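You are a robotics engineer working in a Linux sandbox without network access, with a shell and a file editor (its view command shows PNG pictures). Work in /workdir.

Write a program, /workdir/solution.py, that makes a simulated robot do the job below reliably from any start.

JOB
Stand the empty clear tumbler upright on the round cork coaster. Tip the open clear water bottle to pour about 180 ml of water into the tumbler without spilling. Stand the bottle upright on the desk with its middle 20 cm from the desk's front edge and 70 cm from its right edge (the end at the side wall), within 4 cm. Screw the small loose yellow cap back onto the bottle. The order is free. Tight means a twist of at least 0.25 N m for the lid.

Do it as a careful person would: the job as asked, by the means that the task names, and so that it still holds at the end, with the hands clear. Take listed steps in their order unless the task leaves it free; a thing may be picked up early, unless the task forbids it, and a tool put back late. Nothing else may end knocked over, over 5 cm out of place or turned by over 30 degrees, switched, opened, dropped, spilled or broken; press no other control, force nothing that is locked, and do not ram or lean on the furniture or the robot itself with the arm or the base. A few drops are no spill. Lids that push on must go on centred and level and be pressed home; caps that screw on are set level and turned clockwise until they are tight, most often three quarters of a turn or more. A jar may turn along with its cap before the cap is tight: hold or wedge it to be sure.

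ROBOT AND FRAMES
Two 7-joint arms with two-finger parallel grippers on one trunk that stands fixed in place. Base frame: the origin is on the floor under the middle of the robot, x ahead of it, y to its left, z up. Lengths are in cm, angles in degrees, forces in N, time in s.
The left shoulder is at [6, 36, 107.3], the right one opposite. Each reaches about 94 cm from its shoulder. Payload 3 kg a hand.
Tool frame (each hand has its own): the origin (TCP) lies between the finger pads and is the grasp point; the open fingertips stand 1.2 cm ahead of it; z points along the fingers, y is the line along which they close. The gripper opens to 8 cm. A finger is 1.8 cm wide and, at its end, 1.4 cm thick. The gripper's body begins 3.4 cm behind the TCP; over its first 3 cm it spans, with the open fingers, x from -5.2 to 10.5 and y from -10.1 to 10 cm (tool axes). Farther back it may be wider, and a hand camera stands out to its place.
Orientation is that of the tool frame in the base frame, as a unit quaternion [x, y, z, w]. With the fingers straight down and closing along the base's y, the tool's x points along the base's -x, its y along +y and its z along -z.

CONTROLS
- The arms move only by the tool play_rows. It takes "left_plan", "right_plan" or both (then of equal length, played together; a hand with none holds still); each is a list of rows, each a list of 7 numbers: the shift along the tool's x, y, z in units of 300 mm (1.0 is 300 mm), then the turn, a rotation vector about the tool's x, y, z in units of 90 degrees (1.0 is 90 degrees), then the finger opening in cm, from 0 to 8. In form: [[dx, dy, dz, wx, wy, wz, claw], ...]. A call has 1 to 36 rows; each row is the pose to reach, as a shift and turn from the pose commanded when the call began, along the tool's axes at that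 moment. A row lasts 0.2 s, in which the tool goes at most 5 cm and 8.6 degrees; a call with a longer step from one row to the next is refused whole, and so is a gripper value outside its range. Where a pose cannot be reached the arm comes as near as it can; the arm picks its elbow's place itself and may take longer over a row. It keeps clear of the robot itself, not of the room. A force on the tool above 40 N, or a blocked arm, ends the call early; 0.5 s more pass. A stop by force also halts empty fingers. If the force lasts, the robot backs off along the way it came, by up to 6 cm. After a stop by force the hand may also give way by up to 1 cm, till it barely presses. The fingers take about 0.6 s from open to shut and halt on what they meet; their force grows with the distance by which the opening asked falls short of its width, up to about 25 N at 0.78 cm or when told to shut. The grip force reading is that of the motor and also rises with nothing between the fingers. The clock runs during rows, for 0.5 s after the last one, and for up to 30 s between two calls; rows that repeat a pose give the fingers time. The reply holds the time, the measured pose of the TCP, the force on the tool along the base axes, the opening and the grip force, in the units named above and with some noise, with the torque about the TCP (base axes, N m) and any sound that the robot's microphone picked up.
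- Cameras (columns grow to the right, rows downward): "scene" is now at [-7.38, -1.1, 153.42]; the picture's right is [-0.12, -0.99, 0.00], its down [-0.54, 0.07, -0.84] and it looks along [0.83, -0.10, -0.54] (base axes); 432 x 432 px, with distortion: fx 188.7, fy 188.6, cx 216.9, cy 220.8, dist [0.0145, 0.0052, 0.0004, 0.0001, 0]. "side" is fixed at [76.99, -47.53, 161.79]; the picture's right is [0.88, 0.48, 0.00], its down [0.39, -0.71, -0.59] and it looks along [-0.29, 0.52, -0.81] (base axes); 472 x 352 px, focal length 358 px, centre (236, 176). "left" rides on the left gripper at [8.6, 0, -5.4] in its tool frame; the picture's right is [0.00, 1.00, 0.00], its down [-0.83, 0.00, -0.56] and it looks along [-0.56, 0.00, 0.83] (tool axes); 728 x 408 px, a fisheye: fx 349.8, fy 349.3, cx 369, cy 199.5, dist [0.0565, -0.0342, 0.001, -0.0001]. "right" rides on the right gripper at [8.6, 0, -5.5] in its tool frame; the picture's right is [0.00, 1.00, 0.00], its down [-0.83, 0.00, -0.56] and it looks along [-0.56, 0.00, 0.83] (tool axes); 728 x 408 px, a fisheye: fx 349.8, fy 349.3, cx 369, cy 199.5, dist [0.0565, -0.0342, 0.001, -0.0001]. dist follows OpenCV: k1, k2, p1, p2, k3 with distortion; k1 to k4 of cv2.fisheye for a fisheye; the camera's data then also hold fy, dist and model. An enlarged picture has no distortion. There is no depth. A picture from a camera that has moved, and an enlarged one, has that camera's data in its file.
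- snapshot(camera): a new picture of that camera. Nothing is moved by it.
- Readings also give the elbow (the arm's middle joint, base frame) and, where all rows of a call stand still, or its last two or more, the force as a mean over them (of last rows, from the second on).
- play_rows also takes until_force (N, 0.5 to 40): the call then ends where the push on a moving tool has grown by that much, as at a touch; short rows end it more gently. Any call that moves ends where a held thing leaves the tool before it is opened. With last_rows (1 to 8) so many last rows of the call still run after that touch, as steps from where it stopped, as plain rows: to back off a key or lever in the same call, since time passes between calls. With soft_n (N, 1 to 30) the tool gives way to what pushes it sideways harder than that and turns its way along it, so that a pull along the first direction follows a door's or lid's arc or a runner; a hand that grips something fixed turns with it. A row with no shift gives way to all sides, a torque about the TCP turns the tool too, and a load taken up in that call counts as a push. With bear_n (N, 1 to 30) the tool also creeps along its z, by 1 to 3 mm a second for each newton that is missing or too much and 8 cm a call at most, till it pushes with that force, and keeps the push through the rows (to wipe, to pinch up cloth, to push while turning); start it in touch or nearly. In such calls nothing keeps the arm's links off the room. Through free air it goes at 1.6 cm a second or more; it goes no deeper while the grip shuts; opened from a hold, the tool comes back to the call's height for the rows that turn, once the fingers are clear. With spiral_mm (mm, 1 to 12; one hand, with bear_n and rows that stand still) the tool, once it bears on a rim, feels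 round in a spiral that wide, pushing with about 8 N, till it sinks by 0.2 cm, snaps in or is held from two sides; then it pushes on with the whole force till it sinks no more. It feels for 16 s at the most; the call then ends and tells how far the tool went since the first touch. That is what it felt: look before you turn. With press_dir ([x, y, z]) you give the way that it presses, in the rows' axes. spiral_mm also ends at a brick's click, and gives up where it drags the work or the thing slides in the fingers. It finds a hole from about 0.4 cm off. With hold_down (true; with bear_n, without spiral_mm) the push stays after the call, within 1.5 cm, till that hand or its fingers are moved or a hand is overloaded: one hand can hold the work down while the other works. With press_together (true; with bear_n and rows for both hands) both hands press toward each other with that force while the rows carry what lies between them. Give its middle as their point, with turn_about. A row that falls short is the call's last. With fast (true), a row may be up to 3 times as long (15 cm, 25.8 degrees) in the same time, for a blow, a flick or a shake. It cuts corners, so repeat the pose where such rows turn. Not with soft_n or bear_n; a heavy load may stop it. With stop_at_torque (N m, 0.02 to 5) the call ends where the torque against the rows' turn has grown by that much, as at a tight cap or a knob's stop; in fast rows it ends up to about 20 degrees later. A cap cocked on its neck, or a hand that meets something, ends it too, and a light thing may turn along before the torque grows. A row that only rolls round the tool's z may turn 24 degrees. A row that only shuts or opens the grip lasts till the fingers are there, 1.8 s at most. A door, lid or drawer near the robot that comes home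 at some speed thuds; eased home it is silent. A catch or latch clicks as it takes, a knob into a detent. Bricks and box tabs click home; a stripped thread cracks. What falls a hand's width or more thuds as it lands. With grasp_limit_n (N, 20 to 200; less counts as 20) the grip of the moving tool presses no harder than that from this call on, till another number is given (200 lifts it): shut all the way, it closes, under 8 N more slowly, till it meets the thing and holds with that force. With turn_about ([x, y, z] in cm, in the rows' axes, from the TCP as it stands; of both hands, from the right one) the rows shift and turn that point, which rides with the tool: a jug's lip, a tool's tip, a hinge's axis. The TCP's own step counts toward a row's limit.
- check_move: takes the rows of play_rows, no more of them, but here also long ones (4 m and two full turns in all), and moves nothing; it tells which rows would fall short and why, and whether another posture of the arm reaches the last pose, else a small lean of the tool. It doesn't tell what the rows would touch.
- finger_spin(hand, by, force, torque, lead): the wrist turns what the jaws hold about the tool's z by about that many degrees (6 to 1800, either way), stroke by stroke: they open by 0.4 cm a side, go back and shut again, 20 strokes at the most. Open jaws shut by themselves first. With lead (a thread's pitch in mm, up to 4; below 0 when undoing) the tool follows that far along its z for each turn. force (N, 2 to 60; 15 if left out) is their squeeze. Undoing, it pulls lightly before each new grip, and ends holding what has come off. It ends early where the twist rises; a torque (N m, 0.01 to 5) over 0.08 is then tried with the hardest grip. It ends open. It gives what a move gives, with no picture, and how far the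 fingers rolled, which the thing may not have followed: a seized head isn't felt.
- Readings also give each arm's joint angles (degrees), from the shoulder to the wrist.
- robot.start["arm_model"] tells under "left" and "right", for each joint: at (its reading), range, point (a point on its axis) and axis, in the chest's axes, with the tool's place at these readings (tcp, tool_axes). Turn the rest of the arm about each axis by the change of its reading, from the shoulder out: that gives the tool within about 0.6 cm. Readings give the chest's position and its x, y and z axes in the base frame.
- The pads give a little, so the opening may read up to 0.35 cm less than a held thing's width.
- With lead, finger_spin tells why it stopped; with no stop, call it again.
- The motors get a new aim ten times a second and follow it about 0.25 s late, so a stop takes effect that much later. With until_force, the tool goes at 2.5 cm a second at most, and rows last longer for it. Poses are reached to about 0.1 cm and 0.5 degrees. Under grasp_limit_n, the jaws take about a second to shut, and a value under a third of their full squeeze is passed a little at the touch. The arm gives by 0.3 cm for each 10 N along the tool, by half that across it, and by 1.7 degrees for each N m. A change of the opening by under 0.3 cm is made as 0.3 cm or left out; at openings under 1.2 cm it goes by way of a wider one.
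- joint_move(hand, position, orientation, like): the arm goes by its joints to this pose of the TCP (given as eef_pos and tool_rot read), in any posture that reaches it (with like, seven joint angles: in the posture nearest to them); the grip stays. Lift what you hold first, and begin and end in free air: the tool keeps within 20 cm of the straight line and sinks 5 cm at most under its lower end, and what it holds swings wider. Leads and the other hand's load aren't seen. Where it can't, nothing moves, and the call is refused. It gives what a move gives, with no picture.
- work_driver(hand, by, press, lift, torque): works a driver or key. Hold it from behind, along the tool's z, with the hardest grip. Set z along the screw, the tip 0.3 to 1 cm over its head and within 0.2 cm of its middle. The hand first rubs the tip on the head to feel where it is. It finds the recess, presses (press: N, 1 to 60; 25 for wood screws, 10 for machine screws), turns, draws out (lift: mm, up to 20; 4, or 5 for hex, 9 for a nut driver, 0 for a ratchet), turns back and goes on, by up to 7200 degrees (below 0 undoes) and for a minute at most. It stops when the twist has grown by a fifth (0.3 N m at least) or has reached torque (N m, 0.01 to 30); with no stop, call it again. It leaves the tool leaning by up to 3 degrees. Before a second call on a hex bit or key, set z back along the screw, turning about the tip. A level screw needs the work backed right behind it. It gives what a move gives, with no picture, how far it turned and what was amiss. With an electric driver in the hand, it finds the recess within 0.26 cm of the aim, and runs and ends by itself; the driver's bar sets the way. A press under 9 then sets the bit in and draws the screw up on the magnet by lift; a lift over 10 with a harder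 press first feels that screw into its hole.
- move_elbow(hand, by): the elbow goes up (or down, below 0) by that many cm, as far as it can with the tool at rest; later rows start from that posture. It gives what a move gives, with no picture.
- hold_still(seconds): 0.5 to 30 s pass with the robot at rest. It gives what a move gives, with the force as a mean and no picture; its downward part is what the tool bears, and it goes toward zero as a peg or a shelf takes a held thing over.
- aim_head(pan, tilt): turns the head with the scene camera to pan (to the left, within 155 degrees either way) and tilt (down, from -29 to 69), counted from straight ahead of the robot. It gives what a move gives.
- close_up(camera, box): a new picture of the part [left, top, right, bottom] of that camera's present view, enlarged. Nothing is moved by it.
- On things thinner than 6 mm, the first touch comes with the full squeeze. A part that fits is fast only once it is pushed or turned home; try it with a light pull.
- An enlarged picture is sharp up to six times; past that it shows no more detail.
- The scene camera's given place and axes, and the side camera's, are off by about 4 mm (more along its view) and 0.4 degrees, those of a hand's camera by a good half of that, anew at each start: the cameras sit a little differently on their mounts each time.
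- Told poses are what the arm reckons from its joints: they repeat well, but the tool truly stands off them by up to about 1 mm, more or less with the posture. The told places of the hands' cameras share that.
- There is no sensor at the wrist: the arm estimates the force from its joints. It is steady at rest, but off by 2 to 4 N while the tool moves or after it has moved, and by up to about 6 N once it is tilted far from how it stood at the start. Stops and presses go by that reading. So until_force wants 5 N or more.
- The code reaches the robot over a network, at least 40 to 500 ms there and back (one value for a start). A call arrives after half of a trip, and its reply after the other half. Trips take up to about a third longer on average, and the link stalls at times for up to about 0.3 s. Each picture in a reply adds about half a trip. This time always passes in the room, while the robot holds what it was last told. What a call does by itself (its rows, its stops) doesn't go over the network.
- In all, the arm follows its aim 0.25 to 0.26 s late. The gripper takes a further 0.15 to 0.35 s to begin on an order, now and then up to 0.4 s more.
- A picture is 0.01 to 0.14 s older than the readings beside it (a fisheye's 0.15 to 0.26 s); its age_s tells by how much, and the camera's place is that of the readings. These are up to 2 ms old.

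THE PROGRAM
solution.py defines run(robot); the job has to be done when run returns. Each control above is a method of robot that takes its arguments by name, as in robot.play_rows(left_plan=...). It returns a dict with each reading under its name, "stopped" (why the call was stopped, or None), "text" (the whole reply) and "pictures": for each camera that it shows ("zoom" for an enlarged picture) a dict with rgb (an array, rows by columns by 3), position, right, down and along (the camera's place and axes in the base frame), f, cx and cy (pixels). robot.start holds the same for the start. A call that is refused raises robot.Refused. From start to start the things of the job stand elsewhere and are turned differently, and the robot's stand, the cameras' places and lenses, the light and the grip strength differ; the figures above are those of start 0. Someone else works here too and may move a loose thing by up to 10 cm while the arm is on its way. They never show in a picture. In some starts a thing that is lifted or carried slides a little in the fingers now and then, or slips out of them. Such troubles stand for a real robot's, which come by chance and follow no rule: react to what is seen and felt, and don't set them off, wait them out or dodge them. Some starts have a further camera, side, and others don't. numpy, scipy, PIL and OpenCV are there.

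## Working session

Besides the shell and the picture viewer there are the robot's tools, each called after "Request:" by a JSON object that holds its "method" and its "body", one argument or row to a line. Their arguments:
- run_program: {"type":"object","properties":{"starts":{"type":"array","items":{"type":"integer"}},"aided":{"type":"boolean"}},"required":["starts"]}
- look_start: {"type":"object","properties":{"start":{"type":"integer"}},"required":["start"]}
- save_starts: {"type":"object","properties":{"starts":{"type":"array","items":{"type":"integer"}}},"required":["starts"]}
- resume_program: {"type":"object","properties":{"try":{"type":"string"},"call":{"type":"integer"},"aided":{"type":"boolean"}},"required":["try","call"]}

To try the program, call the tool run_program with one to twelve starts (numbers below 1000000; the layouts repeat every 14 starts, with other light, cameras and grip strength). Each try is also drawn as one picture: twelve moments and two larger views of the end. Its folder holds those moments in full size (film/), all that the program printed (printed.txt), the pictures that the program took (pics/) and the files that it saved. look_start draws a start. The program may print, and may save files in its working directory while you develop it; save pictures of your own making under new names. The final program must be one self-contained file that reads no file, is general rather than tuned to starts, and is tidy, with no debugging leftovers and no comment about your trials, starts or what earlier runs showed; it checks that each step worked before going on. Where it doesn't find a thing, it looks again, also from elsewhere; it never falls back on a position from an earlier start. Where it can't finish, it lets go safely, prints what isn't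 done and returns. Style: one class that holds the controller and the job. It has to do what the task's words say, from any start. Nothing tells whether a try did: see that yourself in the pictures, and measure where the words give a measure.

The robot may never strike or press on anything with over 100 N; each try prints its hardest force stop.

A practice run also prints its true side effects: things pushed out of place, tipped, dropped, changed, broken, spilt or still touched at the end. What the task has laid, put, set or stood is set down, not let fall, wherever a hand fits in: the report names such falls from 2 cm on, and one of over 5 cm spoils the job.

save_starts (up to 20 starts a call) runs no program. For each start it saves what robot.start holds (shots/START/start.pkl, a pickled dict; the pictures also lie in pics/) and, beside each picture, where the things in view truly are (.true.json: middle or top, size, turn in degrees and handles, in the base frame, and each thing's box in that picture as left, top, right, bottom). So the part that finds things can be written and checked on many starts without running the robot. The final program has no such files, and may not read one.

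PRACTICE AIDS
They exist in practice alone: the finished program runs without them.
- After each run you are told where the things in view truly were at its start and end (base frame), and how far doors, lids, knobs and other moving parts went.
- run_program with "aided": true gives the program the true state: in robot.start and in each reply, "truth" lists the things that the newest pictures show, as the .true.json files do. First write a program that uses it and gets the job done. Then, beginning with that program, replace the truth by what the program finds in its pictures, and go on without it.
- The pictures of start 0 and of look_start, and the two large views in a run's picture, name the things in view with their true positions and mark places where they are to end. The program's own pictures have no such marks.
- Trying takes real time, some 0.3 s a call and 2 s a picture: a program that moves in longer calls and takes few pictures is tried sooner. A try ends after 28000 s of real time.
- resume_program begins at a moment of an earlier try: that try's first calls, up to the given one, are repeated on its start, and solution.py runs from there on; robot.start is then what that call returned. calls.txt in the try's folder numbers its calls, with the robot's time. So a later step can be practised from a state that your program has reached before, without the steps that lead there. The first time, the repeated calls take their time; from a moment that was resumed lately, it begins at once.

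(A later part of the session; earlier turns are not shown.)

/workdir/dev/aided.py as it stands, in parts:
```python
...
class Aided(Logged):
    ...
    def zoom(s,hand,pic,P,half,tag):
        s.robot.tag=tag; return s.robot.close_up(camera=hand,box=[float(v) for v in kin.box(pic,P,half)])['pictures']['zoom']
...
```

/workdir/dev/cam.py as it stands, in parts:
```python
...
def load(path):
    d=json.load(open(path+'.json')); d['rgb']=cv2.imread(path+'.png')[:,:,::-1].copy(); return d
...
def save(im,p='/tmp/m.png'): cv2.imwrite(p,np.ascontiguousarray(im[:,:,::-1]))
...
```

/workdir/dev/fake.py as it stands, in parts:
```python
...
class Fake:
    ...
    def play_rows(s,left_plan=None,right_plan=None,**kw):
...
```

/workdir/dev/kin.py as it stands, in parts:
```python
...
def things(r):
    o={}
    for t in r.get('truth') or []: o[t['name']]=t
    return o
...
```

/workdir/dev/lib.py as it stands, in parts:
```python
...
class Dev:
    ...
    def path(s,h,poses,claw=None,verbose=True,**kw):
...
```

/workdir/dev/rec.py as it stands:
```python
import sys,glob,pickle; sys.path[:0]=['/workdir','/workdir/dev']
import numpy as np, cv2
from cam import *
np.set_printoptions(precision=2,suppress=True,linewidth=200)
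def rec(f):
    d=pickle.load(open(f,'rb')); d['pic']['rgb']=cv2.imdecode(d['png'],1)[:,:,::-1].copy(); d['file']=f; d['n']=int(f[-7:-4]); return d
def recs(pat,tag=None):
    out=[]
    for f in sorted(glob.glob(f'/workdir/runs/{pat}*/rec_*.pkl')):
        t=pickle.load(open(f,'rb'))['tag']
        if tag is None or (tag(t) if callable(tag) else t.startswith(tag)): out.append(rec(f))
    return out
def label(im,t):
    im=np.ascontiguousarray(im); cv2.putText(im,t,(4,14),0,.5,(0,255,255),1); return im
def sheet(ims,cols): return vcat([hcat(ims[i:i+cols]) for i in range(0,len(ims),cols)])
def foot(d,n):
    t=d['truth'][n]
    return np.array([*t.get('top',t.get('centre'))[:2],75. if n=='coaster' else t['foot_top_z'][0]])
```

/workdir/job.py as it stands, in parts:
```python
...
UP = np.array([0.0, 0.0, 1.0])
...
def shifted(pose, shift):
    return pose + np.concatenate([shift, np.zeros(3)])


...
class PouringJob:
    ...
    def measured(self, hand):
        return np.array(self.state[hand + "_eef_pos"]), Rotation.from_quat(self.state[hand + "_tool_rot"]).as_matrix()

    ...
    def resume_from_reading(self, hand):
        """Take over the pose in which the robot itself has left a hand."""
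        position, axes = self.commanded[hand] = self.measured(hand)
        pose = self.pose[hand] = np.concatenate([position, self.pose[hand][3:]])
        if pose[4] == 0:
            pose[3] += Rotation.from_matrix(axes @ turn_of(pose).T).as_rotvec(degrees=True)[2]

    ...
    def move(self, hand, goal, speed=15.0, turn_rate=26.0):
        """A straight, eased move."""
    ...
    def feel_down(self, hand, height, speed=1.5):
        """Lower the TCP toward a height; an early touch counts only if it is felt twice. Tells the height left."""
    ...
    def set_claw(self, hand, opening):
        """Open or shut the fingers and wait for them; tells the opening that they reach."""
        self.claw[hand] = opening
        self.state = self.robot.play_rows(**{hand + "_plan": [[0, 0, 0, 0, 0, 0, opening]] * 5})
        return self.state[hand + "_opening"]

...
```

Request:
{"method": "run_program", "body": {
  "starts": [1,2,9,13],
  "aided": true
}}

```text
start 1: the program ran to its end; ended at 407 s after 246 calls; force stops 0; side effects: bottle tipped; picture: runs/015_start1/film.png
truly, at the start (base frame, cm): tumbler middle [78.2, -21.9, 79.6], turned -76.0 degrees; coaster top [63.7, 13.7, 75.6], turned 26.0 degrees; water bottle middle [80.1, 9.4, 85.6], turned -75.0 degrees; desk top [100.5, -2.0, 75.0], turned -90.0 degrees; coaster middle [63.7, 13.7, 75.3], turned 26.0 degrees; lid middle [69.0, 1.7, 75.6], turned -90.0 degrees
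truly, at the end (base frame, cm): tumbler middle [63.7, 14.2, 80.2], turned -75.0 degrees; coaster top [63.7, 13.7, 75.6], turned 26.0 degrees; water bottle middle [70.5, -33.3, 78.1], turned -165.0 degrees; desk top [100.5, -2.0, 75.0], turned -90.0 degrees
truly, parts that move: desk left drawer slides from 0 (shut) to 380 (open) mm: 0 at the start, 0 to 0 on the way, 0 at the end; desk right drawer slides from 0 (shut) to 380 (open) mm: 0 at the start, 0 to 0 on the way, 0 at the end; hand vacuum power button slides from 0 (shut) to 2 (open) mm: -0 at the start, -0 to -0 on the way, -0 at the end
[12] t=18 w=24 took right cap [69.    1.7  76.35 10.    0.    0.  ] 3.06
[17] t=30 w=47 down right [ 72.03 -35.99  74.98] 3.06
[29] t=48 w=77 took right tumbler [ 76.93 -18.4   82.1   20.     0.     0.  ] 0.48
[36] t=61 w=105 down right [63.76 13.69 75.77] 0.45
[40] t=66 w=111 moved tumbler [63.76 13.69 75.6 ] -> [63.7 14.2 75.6] 0
[52] t=88 w=138 took left bottle [ 80.1   9.8  83.  -90.   90.  180. ] 5.88
[85] t=138 w=440 poured (-70, 1) [77.1, 98.4] [75.08 18.37 77.16]
[90] t=158 w=498 down left [64.03 -5.98 74.98] 5.88
[100] t=175 w=549 took right cap [ 72.   -36.    76.35  10.     0.     0.  ] 3.09
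[105] t=183 w=577 cap on bottle [-0.1  -0.1  23.34] 0 0
[108] t=185 w=586 cap on bottle [ 0.1   0.1  22.14] 0 0
[112] t=189 w=606 cap on bottle [-0.1   0.   20.64] 0 0
[114] t=189 w=612 cap on bottle [-0.1   0.   20.64] 0 0
[117] t=194 w=635 cap on bottle [ 0.    0.   20.54] 0 0
  [118] t=220 finger_spin stopped: the twist at the wrist rose to the torque asked for
 1.0]] | head pan, tilt: [-11.5, 35.8] | fingers rolled: 142.0 | strokes: 3 | stopped: the twist at the wrist rose to the torque asked for
[120] t=220 w=684 cap on bottle [ 0.    0.   20.34] 0 0
[136] t=248 w=739 took right bottle [64.1  -6.   95.78  0.    0.    0.  ] 3.06
[139] t=255 w=754 down right [ 78.11 -13.93  75.01] 3.09
[143] t=260 w=765 moved bottle [ 78.11 -13.93  75.  ] -> [ 78.  -15.2  87.9] 1
  [144] ['heard: thud, thud']
[148] t=265 w=778 moved bottle [ 78.  -15.2  87.9] -> [ 70.5 -33.3  74.1] 90
Setback: the grip missed the bottle
Setback: the grip missed the bottle
Setback: the grip missed the bottle
Setback: the grip missed the bottle
Setback: the grip missed the bottle
Setback: the grip missed the bottle
Setback: the grip missed the bottle
Not done: stand the bottle at its place

start 2: the program ran to its end; ended at 291 s after 165 calls; force stops 0; side effects: none; picture: runs/015_start2/film.png
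truly, at the start (base frame, cm): tumbler middle [71.8, -17.4, 79.6], turned -133.0 degrees; coaster top [84.5, -4.3, 75.6], turned -90.0 degrees; water bottle middle [77.4, 10.4, 85.6], turned -93.0 degrees; desk top [105.5, -2.0, 75.0], turned -90.0 degrees
truly, at the end (base frame, cm): tumbler middle [84.7, -4.9, 80.2], turned 146.0 degrees; coaster top [84.6, -4.2, 75.6], turned -90.0 degrees; water bottle middle [83.0, -13.9, 85.6], turned -103.0 degrees; desk top [105.5, -2.0, 75.0], turned -90.0 degrees; lid middle [83.0, -13.9, 96.0], turned 20.0 degrees
truly, parts that move: desk left drawer slides from 0 (shut) to 380 (open) mm: 0 at the start, 0 to 0 on the way, 0 at the end; desk right drawer slides from 0 (shut) to 380 (open) mm: 0 at the start, 0 to 0 on the way, 0 at the end; hand vacuum power button slides from 0 (shut) to 2 (open) mm: -0 at the start, -0 to -0 on the way, -0 at the end
[12] t=17 w=24 took right cap [74.   0.7 76.5 60.  12.   0. ] 3.04
[17] t=34 w=61 down right [ 77.1 -36.   75. ] 3.04
[21] t=39 w=70 moved cap [ 77.1 -36.   75. ] -> [ 76.3 -35.5  75. ] 0
[29] t=52 w=90 took right tumbler [ 75.  -19.3  82.3  60.   10.    0. ] 0.51
[35] t=61 w=109 down right [84.7 -4.4 75.8] 0.48
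[39] t=66 w=116 moved tumbler [84.7 -4.4 75.6] -> [84.7 -4.9 75.6] 0
[51] t=86 w=141 took left bottle [ 77.1  10.6  83.  -35.   90.  180. ] 5.96
Setback: there is no way to carry the bottle to the tumbler
[57] t=104 w=174 down left [77. 12. 75.] 5.96
[73] t=125 w=207 took left bottle [ 76.8  12.2  83.  -35.   90.  180. ] 5.96
[104] t=172 w=492 poured (-30, 1) [77.1, 98.5] [90.8  5.5 77.2]
[107] t=183 w=520 down left [73.  2. 75.] 5.96
[117] t=200 w=565 took right cap [ 76.3 -35.5  76.3  10.    0.    0. ] 3.04
[122] t=208 w=593 cap on bottle [ 0.  -0.1 23.2] 0 0
[125] t=209 w=604 cap on bottle [-0.1  0.  22.1] 0 0
[129] t=213 w=628 cap on bottle [ 0.   0.  20.6] 0 0
[131] t=213 w=634 cap on bottle [ 0.   0.  20.6] 0 0
[134] t=218 w=656 cap on bottle [ 0.   0.  20.5] 0 0
  [135] t=245 finger_spin stopped: the twist at the wrist rose to the torque asked for
0, 1.0]] | head pan, tilt: [6.6, 28.5] | fingers rolled: 135.0 | strokes: 3 | stopped: the twist at the wrist rose to the torque asked for
[137] t=245 w=745 cap on bottle [ 0.   0.  20.3] 0 0
[153] t=272 w=809 took right bottle [ 73.    2.   95.8 -10.   12.    0. ] 3.06
[158] t=282 w=868 down right [ 82.9 -14.   75. ] 3.06
Done, with 180 ml

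start 9: the program ran to its end; ended at 350 s after 191 calls; force stops 0; side effects: none; picture: runs/015_start9/film.png
truly, at the start (base frame, cm): tumbler middle [66.3, -29.2, 79.6], turned -139.0 degrees; coaster top [78.8, 6.2, 75.6], turned 80.0 degrees; water bottle middle [94.0, 20.8, 85.6], turned 61.0 degrees; desk top [100.5, 3.0, 75.0], turned -90.0 degrees; lid middle [69.0, 9.6, 75.6], turned -90.0 degrees
truly, at the end (base frame, cm): tumbler middle [78.8, 5.8, 80.2], turned -145.0 degrees; coaster top [78.8, 6.3, 75.6], turned 80.0 degrees; water bottle middle [77.9, -8.9, 85.6], turned 60.0 degrees; desk top [100.5, 3.0, 75.0], turned -90.0 degrees; lid middle [77.9, -8.9, 96.0], turned 52.0 degrees
truly, parts that move: desk left drawer slides from 0 (shut) to 380 (open) mm: 0 at the start, 0 to 0 on the way, 0 at the end; desk right drawer slides from 0 (shut) to 380 (open) mm: 0 at the start, 0 to 0 on the way, 0 at the end; hand vacuum power button slides from 0 (shut) to 2 (open) mm: -0 at the start, -0 to -0 on the way, -0 at the end; desk fan speed dial turns from 0 (shut) to 120 (open) degrees: 0 at the start, 0 to 0 on the way, 0 at the end; desk fan vanes turns from 0 (shut) to 180 (open) degrees: 0 at the start, 0 to 0 on the way, 0 at the end; desk cleaner bottle trigger turns from 0 (shut) to 20 (open) degrees: -0 at the start, -0 to -0 on the way, -0 at the end
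[12] t=18 w=24 took right cap [69.    9.6  76.35  0.    0.    0.  ] 3.06
  [14] t=24 play_rows stopped: stopped in row 17 (right hand): the held thing left the tool; the commanded pose is now the measured one
Setback: stopped in row 17 (right hand): the held thing left the tool; the commanded pose is now the measured one
[23] t=39 w=58 moved cap [69.   9.6 75. ] -> [ 77.  -11.7  75. ] 0
[32] t=52 w=78 took right cap [ 77.   -11.7   76.35   0.     0.     0.  ] 3.02
[38] t=66 w=107 down right [ 78.04 -41.99  75.34] 3.02
[45] t=75 w=120 moved tumbler [ 66.3 -29.2  75. ] -> [ 67.1 -35.4  75. ] 0
[54] t=89 w=138 took right tumbler [ 67.1  -39.12  82.3    0.    10.     0.  ] 0.5
[61] t=102 w=163 down right [78.76  6.16 75.87] 0.47
[77] t=129 w=200 took left bottle [ 93.64  20.97  83.   -25.    90.   180.  ] 5.98
Setback: there is no way to carry the bottle to the tumbler
[83] t=146 w=234 down left [84.09 23.97 75.07] 5.98
[99] t=169 w=273 took left bottle [ 83.82  24.28  83.   -45.    90.   180.  ] 5.83
[130] t=216 w=638 poured (-45, 1) [76.1, 97.6] [87.36 14.38 77.19]
[134] t=228 w=656 down left [63.97 13.95 76.02] 5.8
[144] t=247 w=690 took right cap [ 78.1  -42.    76.35  10.     0.     0.  ] 3.06
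[149] t=257 w=727 cap on bottle [-0.1   0.   23.34] 0 0
[152] t=258 w=735 cap on bottle [ 0.1   0.   22.14] 0 0
[156] t=263 w=748 cap on bottle [ 0.    0.   20.64] 0 0
[158] t=263 w=752 cap on bottle [ 0.    0.   20.64] 0 0
[161] t=268 w=768 cap on bottle [ 0.    0.   20.54] 0 0
  [162] t=304 finger_spin stopped: the twist at the wrist rose to the torque asked for
, 1.0]] | head pan, tilt: [-5.2, 40.4] | fingers rolled: 142.0 | strokes: 4 | stopped: the twist at the wrist rose to the torque asked for
[164] t=304 w=852 cap on bottle [ 0.    0.   20.34] 0 0
[174] t=321 w=888 moved bottle [63.9 14.  75. ] -> [62.7 14.1 75. ] 0
[179] t=330 w=907 took right bottle [62.7  14.1  95.78 70.   12.    0.  ] 3.1
[184] t=341 w=940 down right [77.93 -8.96 75.03] 3.1
Done, with 180 ml

start 13: the program ran to its end; ended at 314 s after 145 calls; force stops 0; side effects: none; picture: runs/015_start13/film.png
truly, at the start (base frame, cm): tumbler middle [68.0, -15.7, 79.6], turned -25.0 degrees; coaster top [62.7, 0.2, 75.6], turned -172.0 degrees; water bottle middle [65.3, 19.6, 85.6], turned 4.0 degrees; desk top [95.5, 3.0, 75.0], turned -90.0 degrees
truly, at the end (base frame, cm): tumbler middle [62.1, -0.4, 80.2], turned -22.0 degrees; coaster top [62.8, 0.3, 75.6], turned -172.0 degrees; water bottle middle [72.8, -6.4, 85.6], turned -1.0 degrees; desk top [95.5, 3.0, 75.0], turned -90.0 degrees; lid middle [72.8, -6.4, 96.0], turned 36.0 degrees
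truly, parts that move: desk left drawer slides from 0 (shut) to 380 (open) mm: 0 at the start, 0 to 0 on the way, 0 at the end; desk right drawer slides from 0 (shut) to 380 (open) mm: 0 at the start, 0 to 0 on the way, 0 at the end; hand vacuum power button slides from 0 (shut) to 2 (open) mm: -0 at the start, -0 to -0 on the way, -0 at the end
[7] t=12 w=16 moved cap [64.  8. 75.] -> [64.   9.6 75. ] 0
[12] t=22 w=30 took right cap [64.   9.6 76.3 80.   0.   0. ] 3.08
[17] t=40 w=62 down right [ 67.  -35.9  75. ] 3.08
[29] t=62 w=95 took right tumbler [ 64.3 -15.1  82.1  80.    0.    0. ] 0.37
[36] t=75 w=116 down right [62.8  0.3 76.9] 0.37
[40] t=82 w=125 moved tumbler [62.8  0.3 75.6] -> [62.1 -0.4 75.6] 0
[52] t=108 w=156 took left bottle [ 65.   19.9  83.  -45.   90.  180. ] 6.01
[83] t=169 w=575 poured (-45, 1) [77.2, 98.5] [70.7  8.2 77.2]
[86] t=179 w=597 down left [63. 14. 75.] 5.98
[96] t=200 w=648 took right cap [ 67.  -36.   76.3  10.    0.    0. ] 3.06
[101] t=210 w=673 cap on bottle [ 0.   0.  23.4] 0 0
[104] t=213 w=681 cap on bottle [ 0.   0.  21.9] 0 0
[108] t=219 w=693 cap on bottle [ 0.   0.  20.6] 0 0
[110] t=219 w=700 cap on bottle [ 0.   0.  20.6] 0 0
[113] t=226 w=722 cap on bottle [-0.1  0.  20.5] 0 0
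  [114] t=254 finger_spin stopped: the twist at the wrist rose to the torque asked for
0, 1.0]] | head pan, tilt: [7.1, 35.7] | fingers rolled: 141.0 | strokes: 3 | stopped: the twist at the wrist rose to the torque asked for
[116] t=254 w=780 cap on bottle [ 0.   0.  20.3] 0 0
[132] t=287 w=838 took right bottle [62.9 14.  95.8 10.   0.   0. ] 3.06
[138] t=303 w=890 down right [73.  -8.9 75. ] 3.06
[142] t=309 w=903 moved bottle [73.  -8.9 75. ] -> [72.8 -6.4 75. ] 0
Done, with 180 ml
```

```bash
cd /workdir; python3 - <<'E'
import sys; sys.path.insert(0,'/workdir/dev')
from rec import *
import os
for f in sorted(glob.glob('runs/015_start13/rec_0[5-9]*')): print(f[-7:-4],int(os.path.getmtime(f))%10000,end='; ')
R=[d for d in recs('015_start1/../015_start1') if 130<d['n']<150 and 'start1/' in d['file'] and 'start13' not in d['file']]+[d for d in recs('015_start13') if 128<d['n']<146]
save(sheet([label(cv2.resize(d['pic']['rgb'],None,fx=.68,fy=.68,interpolation=cv2.INTER_AREA),f"{d['file'][-20:]} {d['camera']} {d['tag']}") for d in R],4))
E
sed -n 136,146p runs/015_start1/calls.txt
```

```text
054 8101; 057 8111; 058 8115; 060 8127; 061 8130; 063 8153; 065 8173; 067 8201; 069 8238; 071 8290; 073 8353; 075 8398; 077 8440; 079 8466; 081 8494; 083 8509; 091 8566; 093 8573; 136 248.2 s play_rows
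137 249.6 s play_rows
138 252.4 s play_rows
139 255.1 s play_rows
140 257.2 s play_rows
141 258.6 s play_rows
142 260.0 s play_rows
143 260.1 s snapshot
144 262.6 s play_rows
145 263.8 s play_rows
146 264.9 s play_rows
```

View /tmp/m.png

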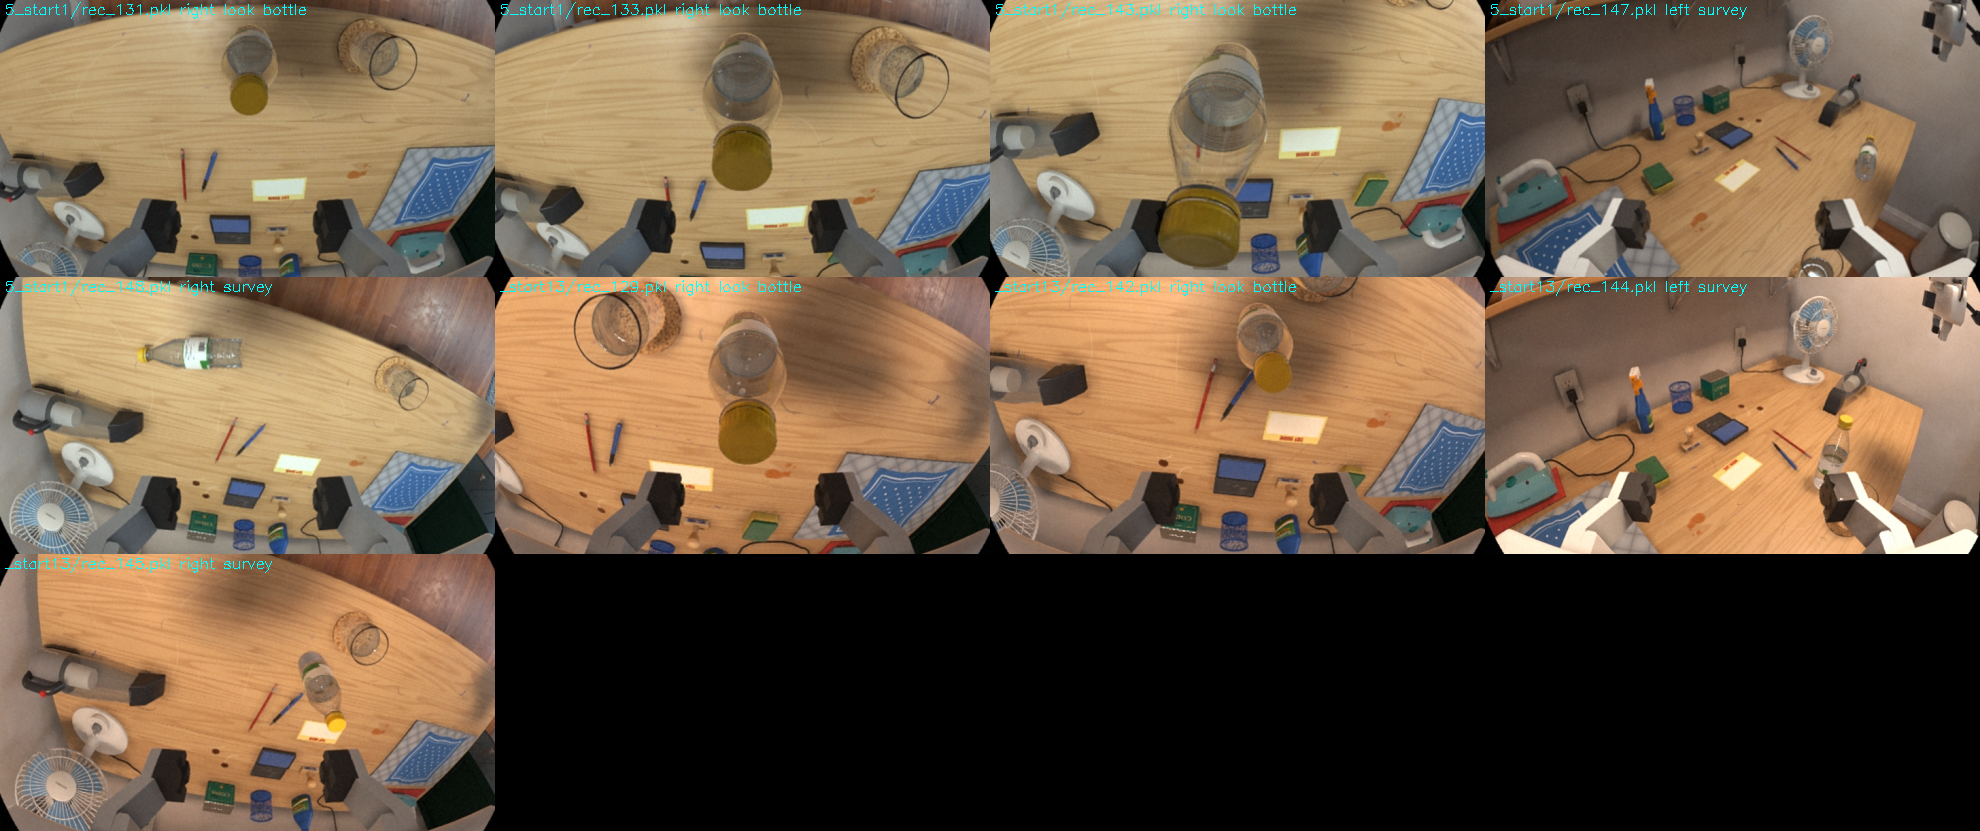

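```bash
cd /workdir
sed -n 14,21p runs/015_start2/calls.txt
cat > solution.py <<'E'
import sys; sys.path.insert(0,'/workdir/dev')
from kin import *
np.set_printoptions(precision=2,suppress=True,linewidth=200)
def run(robot):
    r=robot.start; print(r['text'])
    def show(tag,r):
        s=robot.snapshot(camera='right'); t=things(s).get('lid',{})
        print(tag,r['right_eef_pos'],r['right_opening'],r['right_finger_force'],r['right_wrist_force'],t.get('centre'),t.get('tilt'),t.get('foot_top_z'),r['stopped'])
        robot.close_up(camera='right',box=[250,230,490,408])
    show('start',r)
    show('open',robot.play_rows(right_plan=[[0,0,0,0,0,0,5.0]]*5))
    for i in range(3): show('up',robot.play_rows(right_plan=[[0,0,-.3/30,0,0,0,5.0]]*2))
E
```

```text
14 22.2 s play_rows
15 27.8 s play_rows
16 31.7 s play_rows
17 34.3 s play_rows
18 36.4 s play_rows
19 37.6 s play_rows
20 38.9 s play_rows
21 39.0 s snapshot
```

Request:
{"method": "resume_program", "body": {
  "try": "runs/015_start2",
  "call": 17,
  "aided": true
}}

```text
start 2: the program ran to its end; ended at 42 s after 14 calls; force stops 0; side effects: none; picture: runs/016_start2/film.png
truly, at the start (base frame, cm): tumbler middle [71.8, -17.4, 79.6], turned -133.0 degrees; coaster top [84.5, -4.3, 75.6], turned -90.0 degrees; water bottle middle [77.4, 10.4, 85.6], turned -93.0 degrees; desk top [105.5, -2.0, 75.0], turned -90.0 degrees
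truly, at the end (base frame, cm): tumbler middle [71.8, -17.4, 79.6], turned -133.0 degrees; coaster top [84.5, -4.3, 75.6], turned -90.0 degrees; water bottle middle [77.4, 10.4, 85.6], turned -93.0 degrees; desk top [105.5, -2.0, 75.0], turned -90.0 degrees; lid middle [76.3, -35.6, 75.6], turned -91.0 degrees; desk right drawer middle [85.5, -39.8, 63.3], slid to 0.0 (shut 0.0, open 38.0); pencil middle [99.0, -22.3, 75.4], turned -8.0 degrees; pen middle [97.0, -16.3, 75.5], turned -20.0 degrees; eraser crumb middle [92.2, -10.8, 75.1], turned -66.0 degrees; eraser crumb middle [90.8, -7.1, 75.1], turned 80.0 degrees; coaster middle [84.5, -4.3, 75.3], turned -90.0 degrees; eraser crumb middle [94.0, -7.8, 75.1], turned 8.0 degrees; eraser crumb middle [95.2, -5.8, 75.1], turned 20.0 degrees; eraser crumb middle [92.0, -3.8, 75.1], turned -59.0 degrees; hand vacuum middle [98.0, -62.9, 82.6], turned -90.0 degrees; eraser crumb middle [92.8, -1.5, 75.1], turned 77.0 degrees
truly, parts that move: desk left drawer slides from 0 (shut) to 380 (open) mm: 0 at the start, 0 to 0 on the way, 0 at the end; desk right drawer slides from 0 (shut) to 380 (open) mm: 0 at the start, 0 to 0 on the way, 0 at the end; hand vacuum power button slides from 0 (shut) to 2 (open) mm: -0 at the start, -0 to -0 on the way, -0 at the end
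t: 34.3
left_eef_pos: [59.99, 29.98, 119.98]
left_tool_rot: [0.13, 0.991, 0.002, 0.001]
left_wrist_force: [-0.5, 2.0, 2.1]
left_wrist_torque: [-0.3, -0.21, 0.04]
left_opening: 8.01
left_finger_force: 0.1
left_joint angles: [7.4, -3.7, -0.9, 103.9, -0.3, 79.6, -8.5]
left_elbow: [12.2, 35.3, 139.42]
right_eef_pos: [77.05, -36.02, 76.53]
right_tool_rot: [-0.498, 0.861, 0.054, 0.09]
right_wrist_force: [-0.1, 0.4, -0.7]
right_wrist_torque: [-0.07, -0.01, 0.21]
right_opening: 3.04
right_finger_force: 44.4
right_joint angles: [-20.7, 54.0, 22.2, 89.9, -11.6, 34.3, -58.7]
right_elbow: [35.21, -43.69, 119.7]
right joints allow a turn about the tool's z of: [210.0, -170.0]
chest position: [-0.02, 0.0, 107.32]
chest axes: [[1.0, 0.0, 0.0], [0.0, 1.0, 0.0], [0.0, 0.0, 1.0]]
head pan, tilt: [6.6, 28.5]
stopped in row 9 (right hand): the force on the tool changed by as much as was asked; the commanded pose now lies on the row's line, as far along as the tool got
start [77.05, -36.02, 76.53] 3.04 44.4 [-0.1, 0.4, -0.7] [77.1, -36.0, 75.7] 0 [75.0, 76.3] stopped in row 9 (right hand): the force on the tool changed by as much as was asked; the commanded pose now lies on the row's line, as far along as the tool got
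open [77.05, -36.02, 76.53] 5.04 0.0 [-0.2, 0.5, -0.9] [76.3, -35.5, 75.6] 0 [75.0, 76.3] None
up [76.99, -36.06, 76.81] 5.04 0.0 [0.1, 0.6, -1.5] [76.3, -35.5, 75.6] 0 [75.0, 76.3] None
up [76.98, -36.16, 77.06] 5.04 0.1 [-0.2, 0.2, -1.3] [76.3, -35.6, 75.6] 0 [75.0, 76.3] None
up [76.87, -36.16, 77.38] 5.04 0.1 [0.4, 1.1, -0.9] [76.3, -35.6, 75.6] 0 [75.0, 76.3] None
```

```bash
cd /workdir; ls runs/016_start2/pics; python3 - <<'E'
import sys; sys.path.insert(0,'/workdir/dev')
from rec import *
fs=sorted(glob.glob('runs/016_start2/pics/*zoom.png'))
save(sheet([load(f[:-4])['rgb'][::-1,::-1] for f in fs[:4]],2))
E
grep -h "finger_force" runs/015_start*/printed.txt | head -2; python3 - <<'E'
import sys; sys.path.insert(0,'/workdir/dev')
from rec import *
for run in ('014_start0','015_start1/','015_start2','015_start9','015_start13'):
    f=sorted(glob.glob(f'/workdir/runs/{run}/rec*'))
    for g in f:
        d=pickle.load(open(g,'rb'))
        if d['tag']=='neck': s=d['state']; print(run,s['left_finger_force'],s['left_opening'],s['right_finger_force'],s['right_opening']); break
E
```

```text
024_right.json
024_right.png
025_zoom.json
025_zoom.png
027_right.json
027_right.png
028_zoom.json
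028_zoom.png
030_right.json
030_right.png
031_zoom.json
031_zoom.png
034_right.json
034_right.png
035_zoom.json
035_zoom.png
037_right.json
037_right.png
038_zoom.json
038_zoom.pngTraceback (most recent call last):
  File "<stdin>", line 7, in <module>
KeyError: 'left_finger_force'
```

View /tmp/m.png

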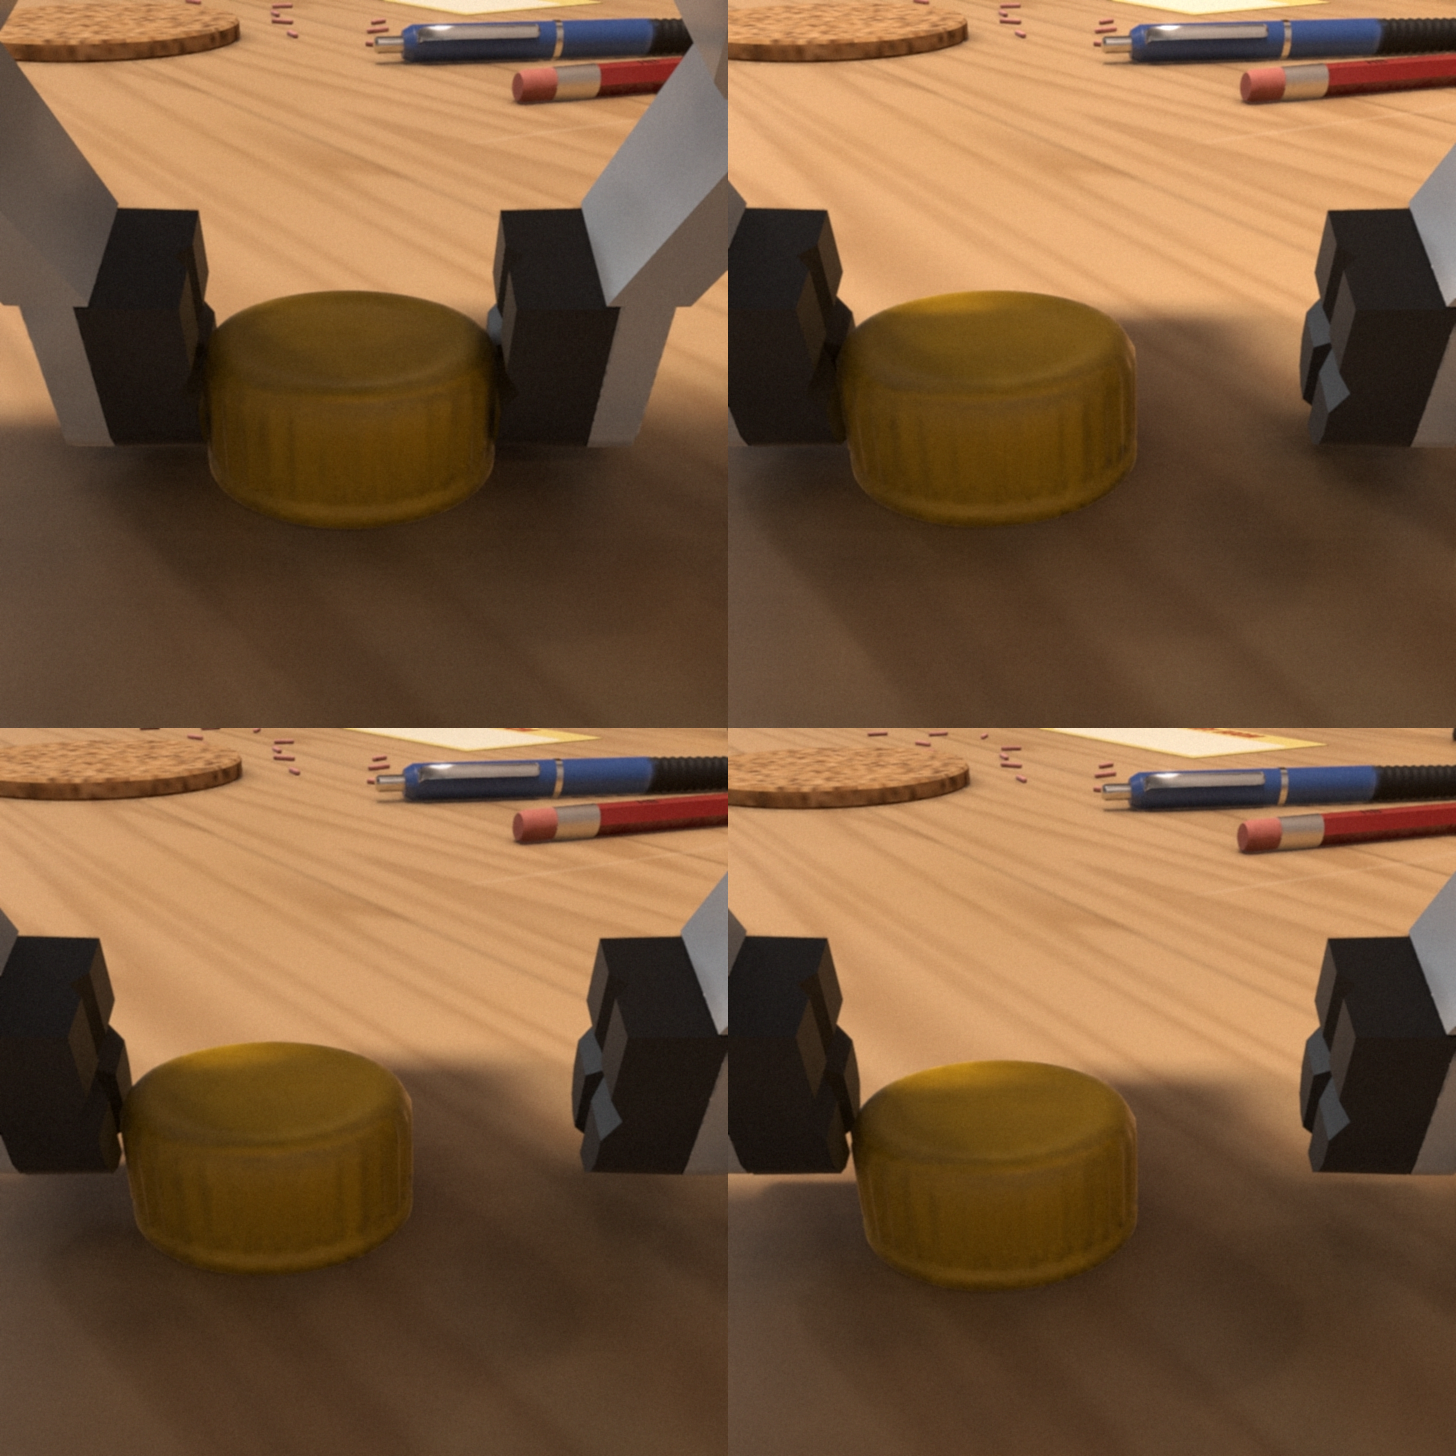

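```bash
cd /workdir; cat > solution.py <<'E'
import sys; sys.path.insert(0,'/workdir/dev')
from kin import *
np.set_printoptions(precision=2,suppress=True,linewidth=200)
def run(robot):
    r=robot.start
    def show(tag,r):
        s=robot.snapshot(camera='right'); t=things(s).get('lid',{}); b=things(s).get('water bottle',{})
        print(tag,r['right_eef_pos'],r['right_opening'],r['right_finger_force'],r['right_wrist_force'],t.get('centre'),b.get('centre'),b.get('tilt'),b.get('foot_top_z'),r['stopped'])
        robot.close_up(camera='right',box=[250,230,490,408])
    show('start',r)
    show('open',robot.play_rows(right_plan=[[0,0,0,0,0,0,6.0]]*5))
    show('wait',robot.hold_still(seconds=3))
    show('up',robot.play_rows(right_plan=[[0,0,-.5/30,0,0,0,6.0]]*2))
    show('wait',robot.hold_still(seconds=3))
    show('shut',robot.play_rows(right_plan=[[0,0,0,0,0,0,4.0]]*5))
    show('open',robot.play_rows(right_plan=[[0,0,0,0,0,0,6.0]]*5))
E
```

```text
(no output)
```

Request:
{"method": "resume_program", "body": {
  "try": "runs/015_start1",
  "call": 139,
  "aided": true
}}

```text
start 1: the program ran to its end; ended at 273 s after 20 calls; force stops 0; side effects: none; picture: runs/017_start1/film.png
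truly, at the start (base frame, cm): tumbler middle [78.2, -21.9, 79.6], turned -76.0 degrees; coaster top [63.7, 13.7, 75.6], turned 26.0 degrees; water bottle middle [80.1, 9.4, 85.6], turned -75.0 degrees; desk top [100.5, -2.0, 75.0], turned -90.0 degrees; coaster middle [63.7, 13.7, 75.3], turned 26.0 degrees; lid middle [69.0, 1.7, 75.6], turned -90.0 degrees
truly, at the end (base frame, cm): tumbler middle [63.7, 14.2, 80.2], turned -75.0 degrees; coaster top [63.7, 13.7, 75.6], turned 26.0 degrees; water bottle middle [78.0, -15.1, 85.6], turned -16.0 degrees; desk top [100.5, -2.0, 75.0], turned -90.0 degrees; lid middle [78.0, -15.1, 96.0], turned 33.0 degrees; eraser crumb middle [87.2, -9.8, 75.1], turned -66.0 degrees; pen middle [92.0, -15.3, 75.5], turned -20.0 degrees; eraser crumb middle [89.0, -6.8, 75.1], turned 8.0 degrees; eraser crumb middle [87.0, -2.8, 75.1], turned -59.0 degrees; eraser crumb middle [90.2, -4.8, 75.1], turned 20.0 degrees; eraser crumb middle [87.8, -0.5, 75.1], turned 77.0 degrees; pencil middle [94.0, -21.3, 75.4], turned -8.0 degrees; index card middle [98.0, 1.0, 75.0], its own corners [[93.9, 7.1, 75.0], [94.5, -5.5, 75.0], [102.1, -5.1, 75.0], [101.5, 7.5, 75.0]], 100% lying open; coaster middle [63.7, 13.7, 75.3], turned 26.0 degrees; ink pad middle [115.0, -11.3, 75.8], turned -90.0 degrees; desk right drawer middle [80.5, -39.7, 63.3], slid to 0.0 (shut 0.0, open 38.0)
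truly, parts that move: desk left drawer slides from 0 (shut) to 380 (open) mm: 0 at the start, 0 to 0 on the way, 0 at the end; desk right drawer slides from 0 (shut) to 380 (open) mm: 0 at the start, 0 to 0 on the way, 0 at the end; hand vacuum power button slides from 0 (shut) to 2 (open) mm: -0 at the start, -0 to -0 on the way, -0 at the end
start [77.89, -13.96, 95.83] 3.09 28.9 [3.1, -0.3, -1.4] [77.9, -14.0, 96.0] [77.9, -13.8, 85.7] 1 [75.0, 96.4] stopped in row 9 (right hand): the force on the tool changed by as much as was asked; the commanded pose now lies on the row's line, as far along as the tool got
open [77.82, -13.92, 95.82] 5.97 0.2 [3.5, -0.9, 0.7] [77.8, -15.4, 96.1] [77.9, -14.7, 85.8] 4 [74.9, 96.7] None
wait [77.81, -13.92, 95.83] 5.97 0.0 [3.4, -0.9, 0.7] [77.8, -15.4, 96.1] [77.9, -14.7, 85.8] 4 [74.9, 96.7] None
up [77.8, -13.94, 96.22] 5.97 0.0 [3.5, -0.6, -3.2] [77.8, -15.4, 96.5] [77.9, -15.1, 86.1] 2 [75.4, 96.8] None
wait [77.81, -13.94, 96.24] 5.97 0.0 [3.6, -0.8, -3.1] [77.8, -15.4, 96.5] [77.9, -15.1, 86.1] 1 [75.4, 96.8] None
shut [77.84, -13.95, 96.32] 3.99 0.2 [3.0, -0.9, 0.2] [77.9, -14.4, 96.1] [77.9, -14.7, 85.7] 2 [74.9, 96.5] None
open [77.84, -13.95, 96.31] 5.97 0.1 [2.9, -0.5, 0.1] [78.0, -15.1, 96.0] [78.0, -15.1, 85.6] 0 [75.0, 96.3] None
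```

```bash
cd /workdir; python3 - <<'E'
import sys; sys.path.insert(0,'/workdir/dev')
from rec import *
fs=sorted(glob.glob('runs/017_start1/pics/*zoom.png'))
save(sheet([load(f[:-4])['rgb'][::-1,::-1][::1,::1] for f in (fs[0],fs[1],fs[3],fs[5])],2))
E
```

```text
(no output)
```

View /tmp/m.png

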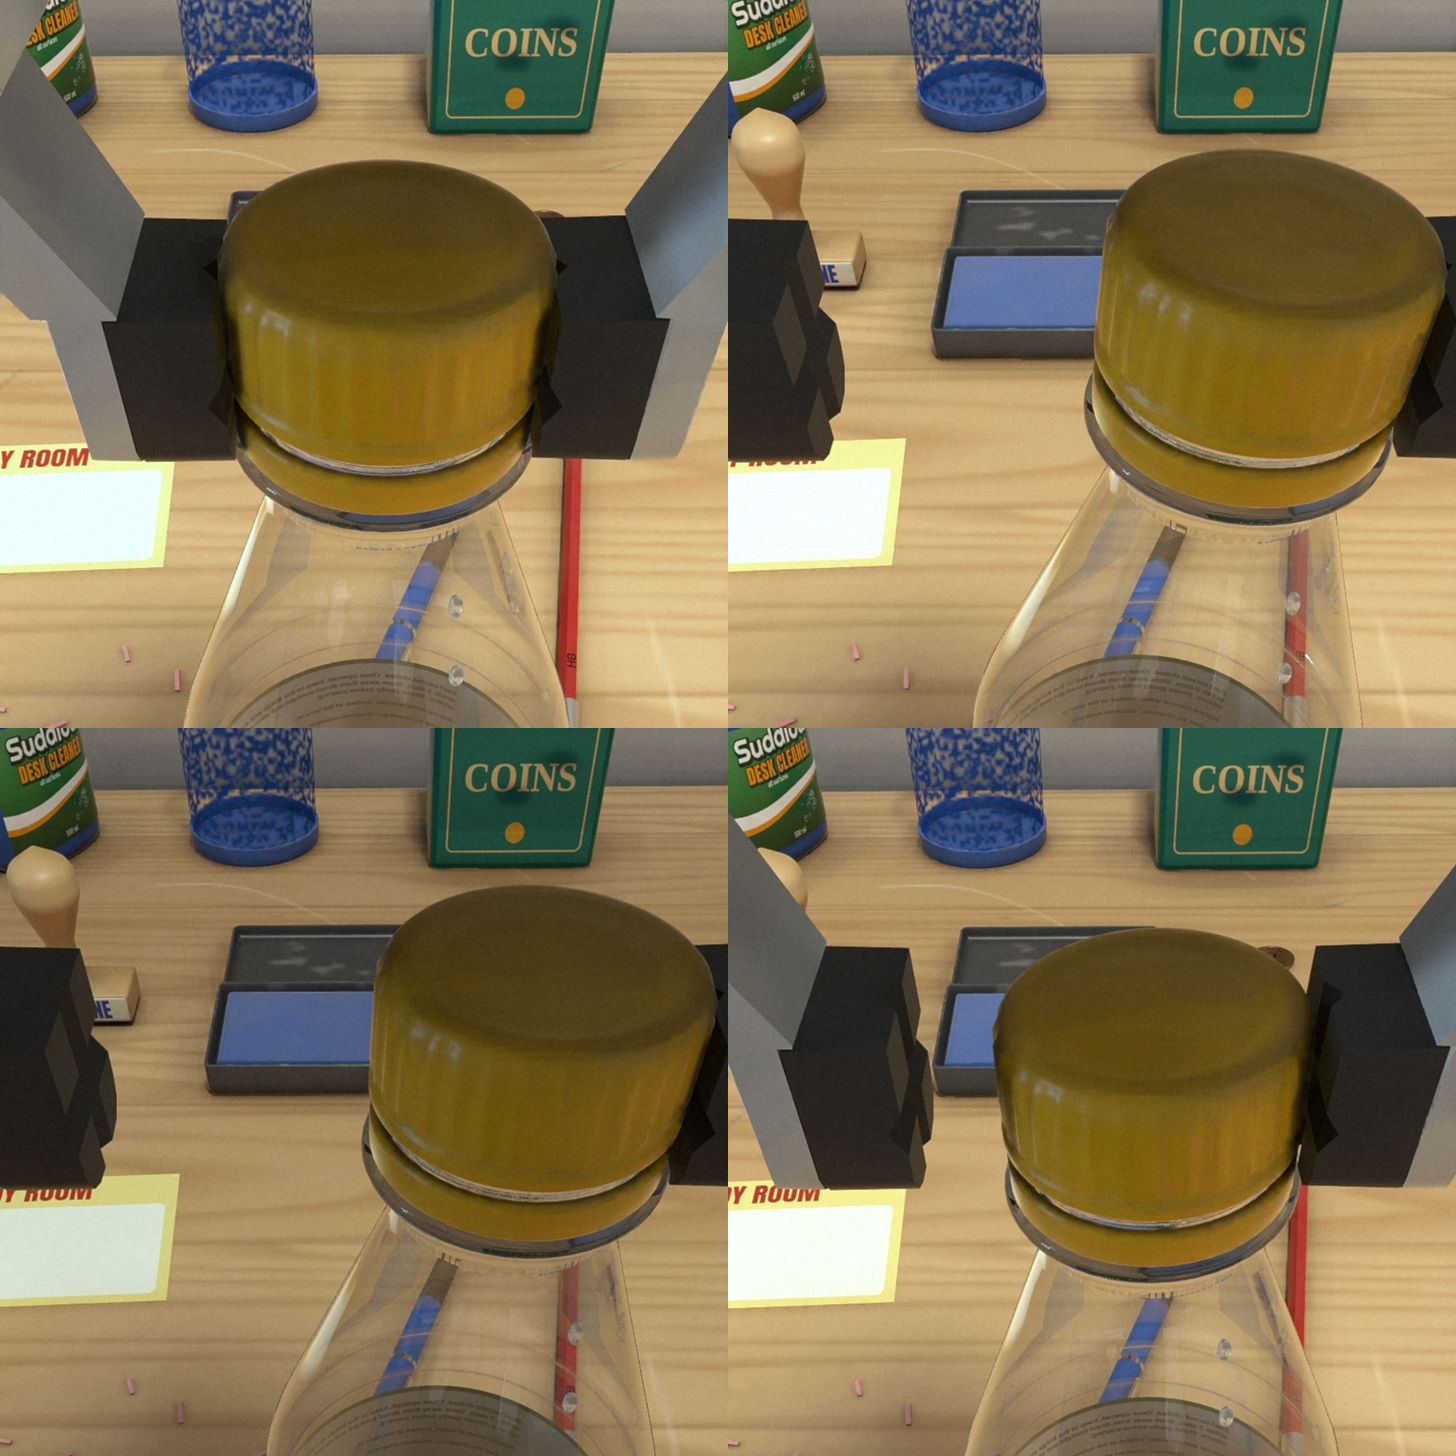

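```bash
cd /workdir; cat > solution.py <<'E'
import sys; sys.path.insert(0,'/workdir/dev')
from aided import *
def run(robot):
    j=Aided(robot); j.front=58; j.pose['right'][3:]=0; j.resume_from_reading('right'); j.claw['right']=0
    def where():
        t=kin.things(robot.snapshot(camera='right')); return np.array(t['lid']['centre']),t['water bottle']['tilt']
    j.set_claw('right',6); j.move('right',shifted(j.pose['right'],UP*.5)); j.set_claw('right',4); j.set_claw('right',6)
    for name,z,claw in (('deep full',95.78,0),('high full',96.75,0),('deep soft',95.78,2.8),('high soft',96.75,2.8)):
        out=[]
        for k in range(7):
            c,_=where()
            j.move('right',np.array([c[0],c[1],z,-20+k*9.,0,0]))
            j.set_claw('right',claw); f=j.state['right_finger_force']; o=j.state['right_opening']
            j.move('right',shifted(j.pose['right'],UP*1.5),speed=3); j.move('right',shifted(j.pose['right'],np.array([(-1)**k*3.,0,0])),speed=5)
            j.feel_down('right',z-.5); j.set_claw('right',6)
            c,t=where(); d=(c-j.measured('right')[0])@j.measured('right')[1]
            out.append(f"{d[1]:.1f}/{t}")
            if abs(d[1])>.8:
                j.set_claw('right',4); j.set_claw('right',6); c,t=where(); d=(c-j.measured('right')[0])@j.measured('right')[1]; out[-1]+=f"(->{d[1]:.1f}/{t})"
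        print(name,f,o,out,flush=True)
E
```

```text
(no output)
```

Request:
{"method": "resume_program", "body": {
  "try": "runs/015_start1",
  "call": 139,
  "aided": true
}}

```text
start 1: the program crashed; ended at 349 s after 68 calls; force stops 0; side effects: bottle/cap is still touched; picture: runs/018_start1/film.png
truly, at the start (base frame, cm): tumbler middle [78.2, -21.9, 79.6], turned -76.0 degrees; coaster top [63.7, 13.7, 75.6], turned 26.0 degrees; water bottle middle [80.1, 9.4, 85.6], turned -75.0 degrees; desk top [100.5, -2.0, 75.0], turned -90.0 degrees; coaster middle [63.7, 13.7, 75.3], turned 26.0 degrees; lid middle [69.0, 1.7, 75.6], turned -90.0 degrees
truly, at the end (base frame, cm): tumbler middle [63.7, 14.2, 80.2], turned -75.0 degrees; coaster top [63.7, 13.7, 75.6], turned 26.0 degrees; water bottle middle [83.0, -14.9, 87.2], turned -16.0 degrees; desk top [100.5, -2.0, 75.0], turned -90.0 degrees; lid middle [82.9, -15.0, 97.5], turned 34.0 degrees; pen middle [92.0, -15.3, 75.5], turned -20.0 degrees; pencil middle [94.0, -21.3, 75.4], turned -8.0 degrees; index card middle [98.0, 1.0, 75.0], its own corners [[93.9, 7.1, 75.0], [94.5, -5.5, 75.0], [102.1, -5.1, 75.0], [101.5, 7.5, 75.0]], 100% lying open; ink pad middle [115.0, -11.3, 75.8], turned -90.0 degrees; coin middle [114.0, -27.0, 75.1], turned -50.0 degrees; coaster middle [63.7, 13.7, 75.3], turned 26.0 degrees; rubber stamp middle [115.0, 1.7, 78.9], turned -90.0 degrees; desk right drawer middle [80.5, -39.7, 63.3], slid to 0.0 (shut 0.0, open 38.0)
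truly, parts that move: desk right drawer slides from 0 (shut) to 380 (open) mm: 0 at the start, 0 to 0 on the way, 0 at the end
deep full 29.4 3.06 ['-0.1/0', '-0.1/0', '0.0/0', '0.0/0', '-0.1/0', '0.1/0', '1.5/4(->-0.0/0)']
Traceback (most recent call last):
  File "solution.py", line 14, in run
    j.move('right',shifted(j.pose['right'],UP*1.5),speed=3); j.move('right',shifted(j.pose['right'],np.array([(-1)**k*3.,0,0])),speed=5)
                                                             ~~~~~~^^^^^^^^^^^^^^^^^^^^^^^^^^^^^^^^^^^^^^^^^^^^^^^^^^^^^^^^^^^^^^^^^^^^^
  File "/workdir/job.py", line 324, in move
    raise Setback(stopped)
job.Setback: the arm fell short
```

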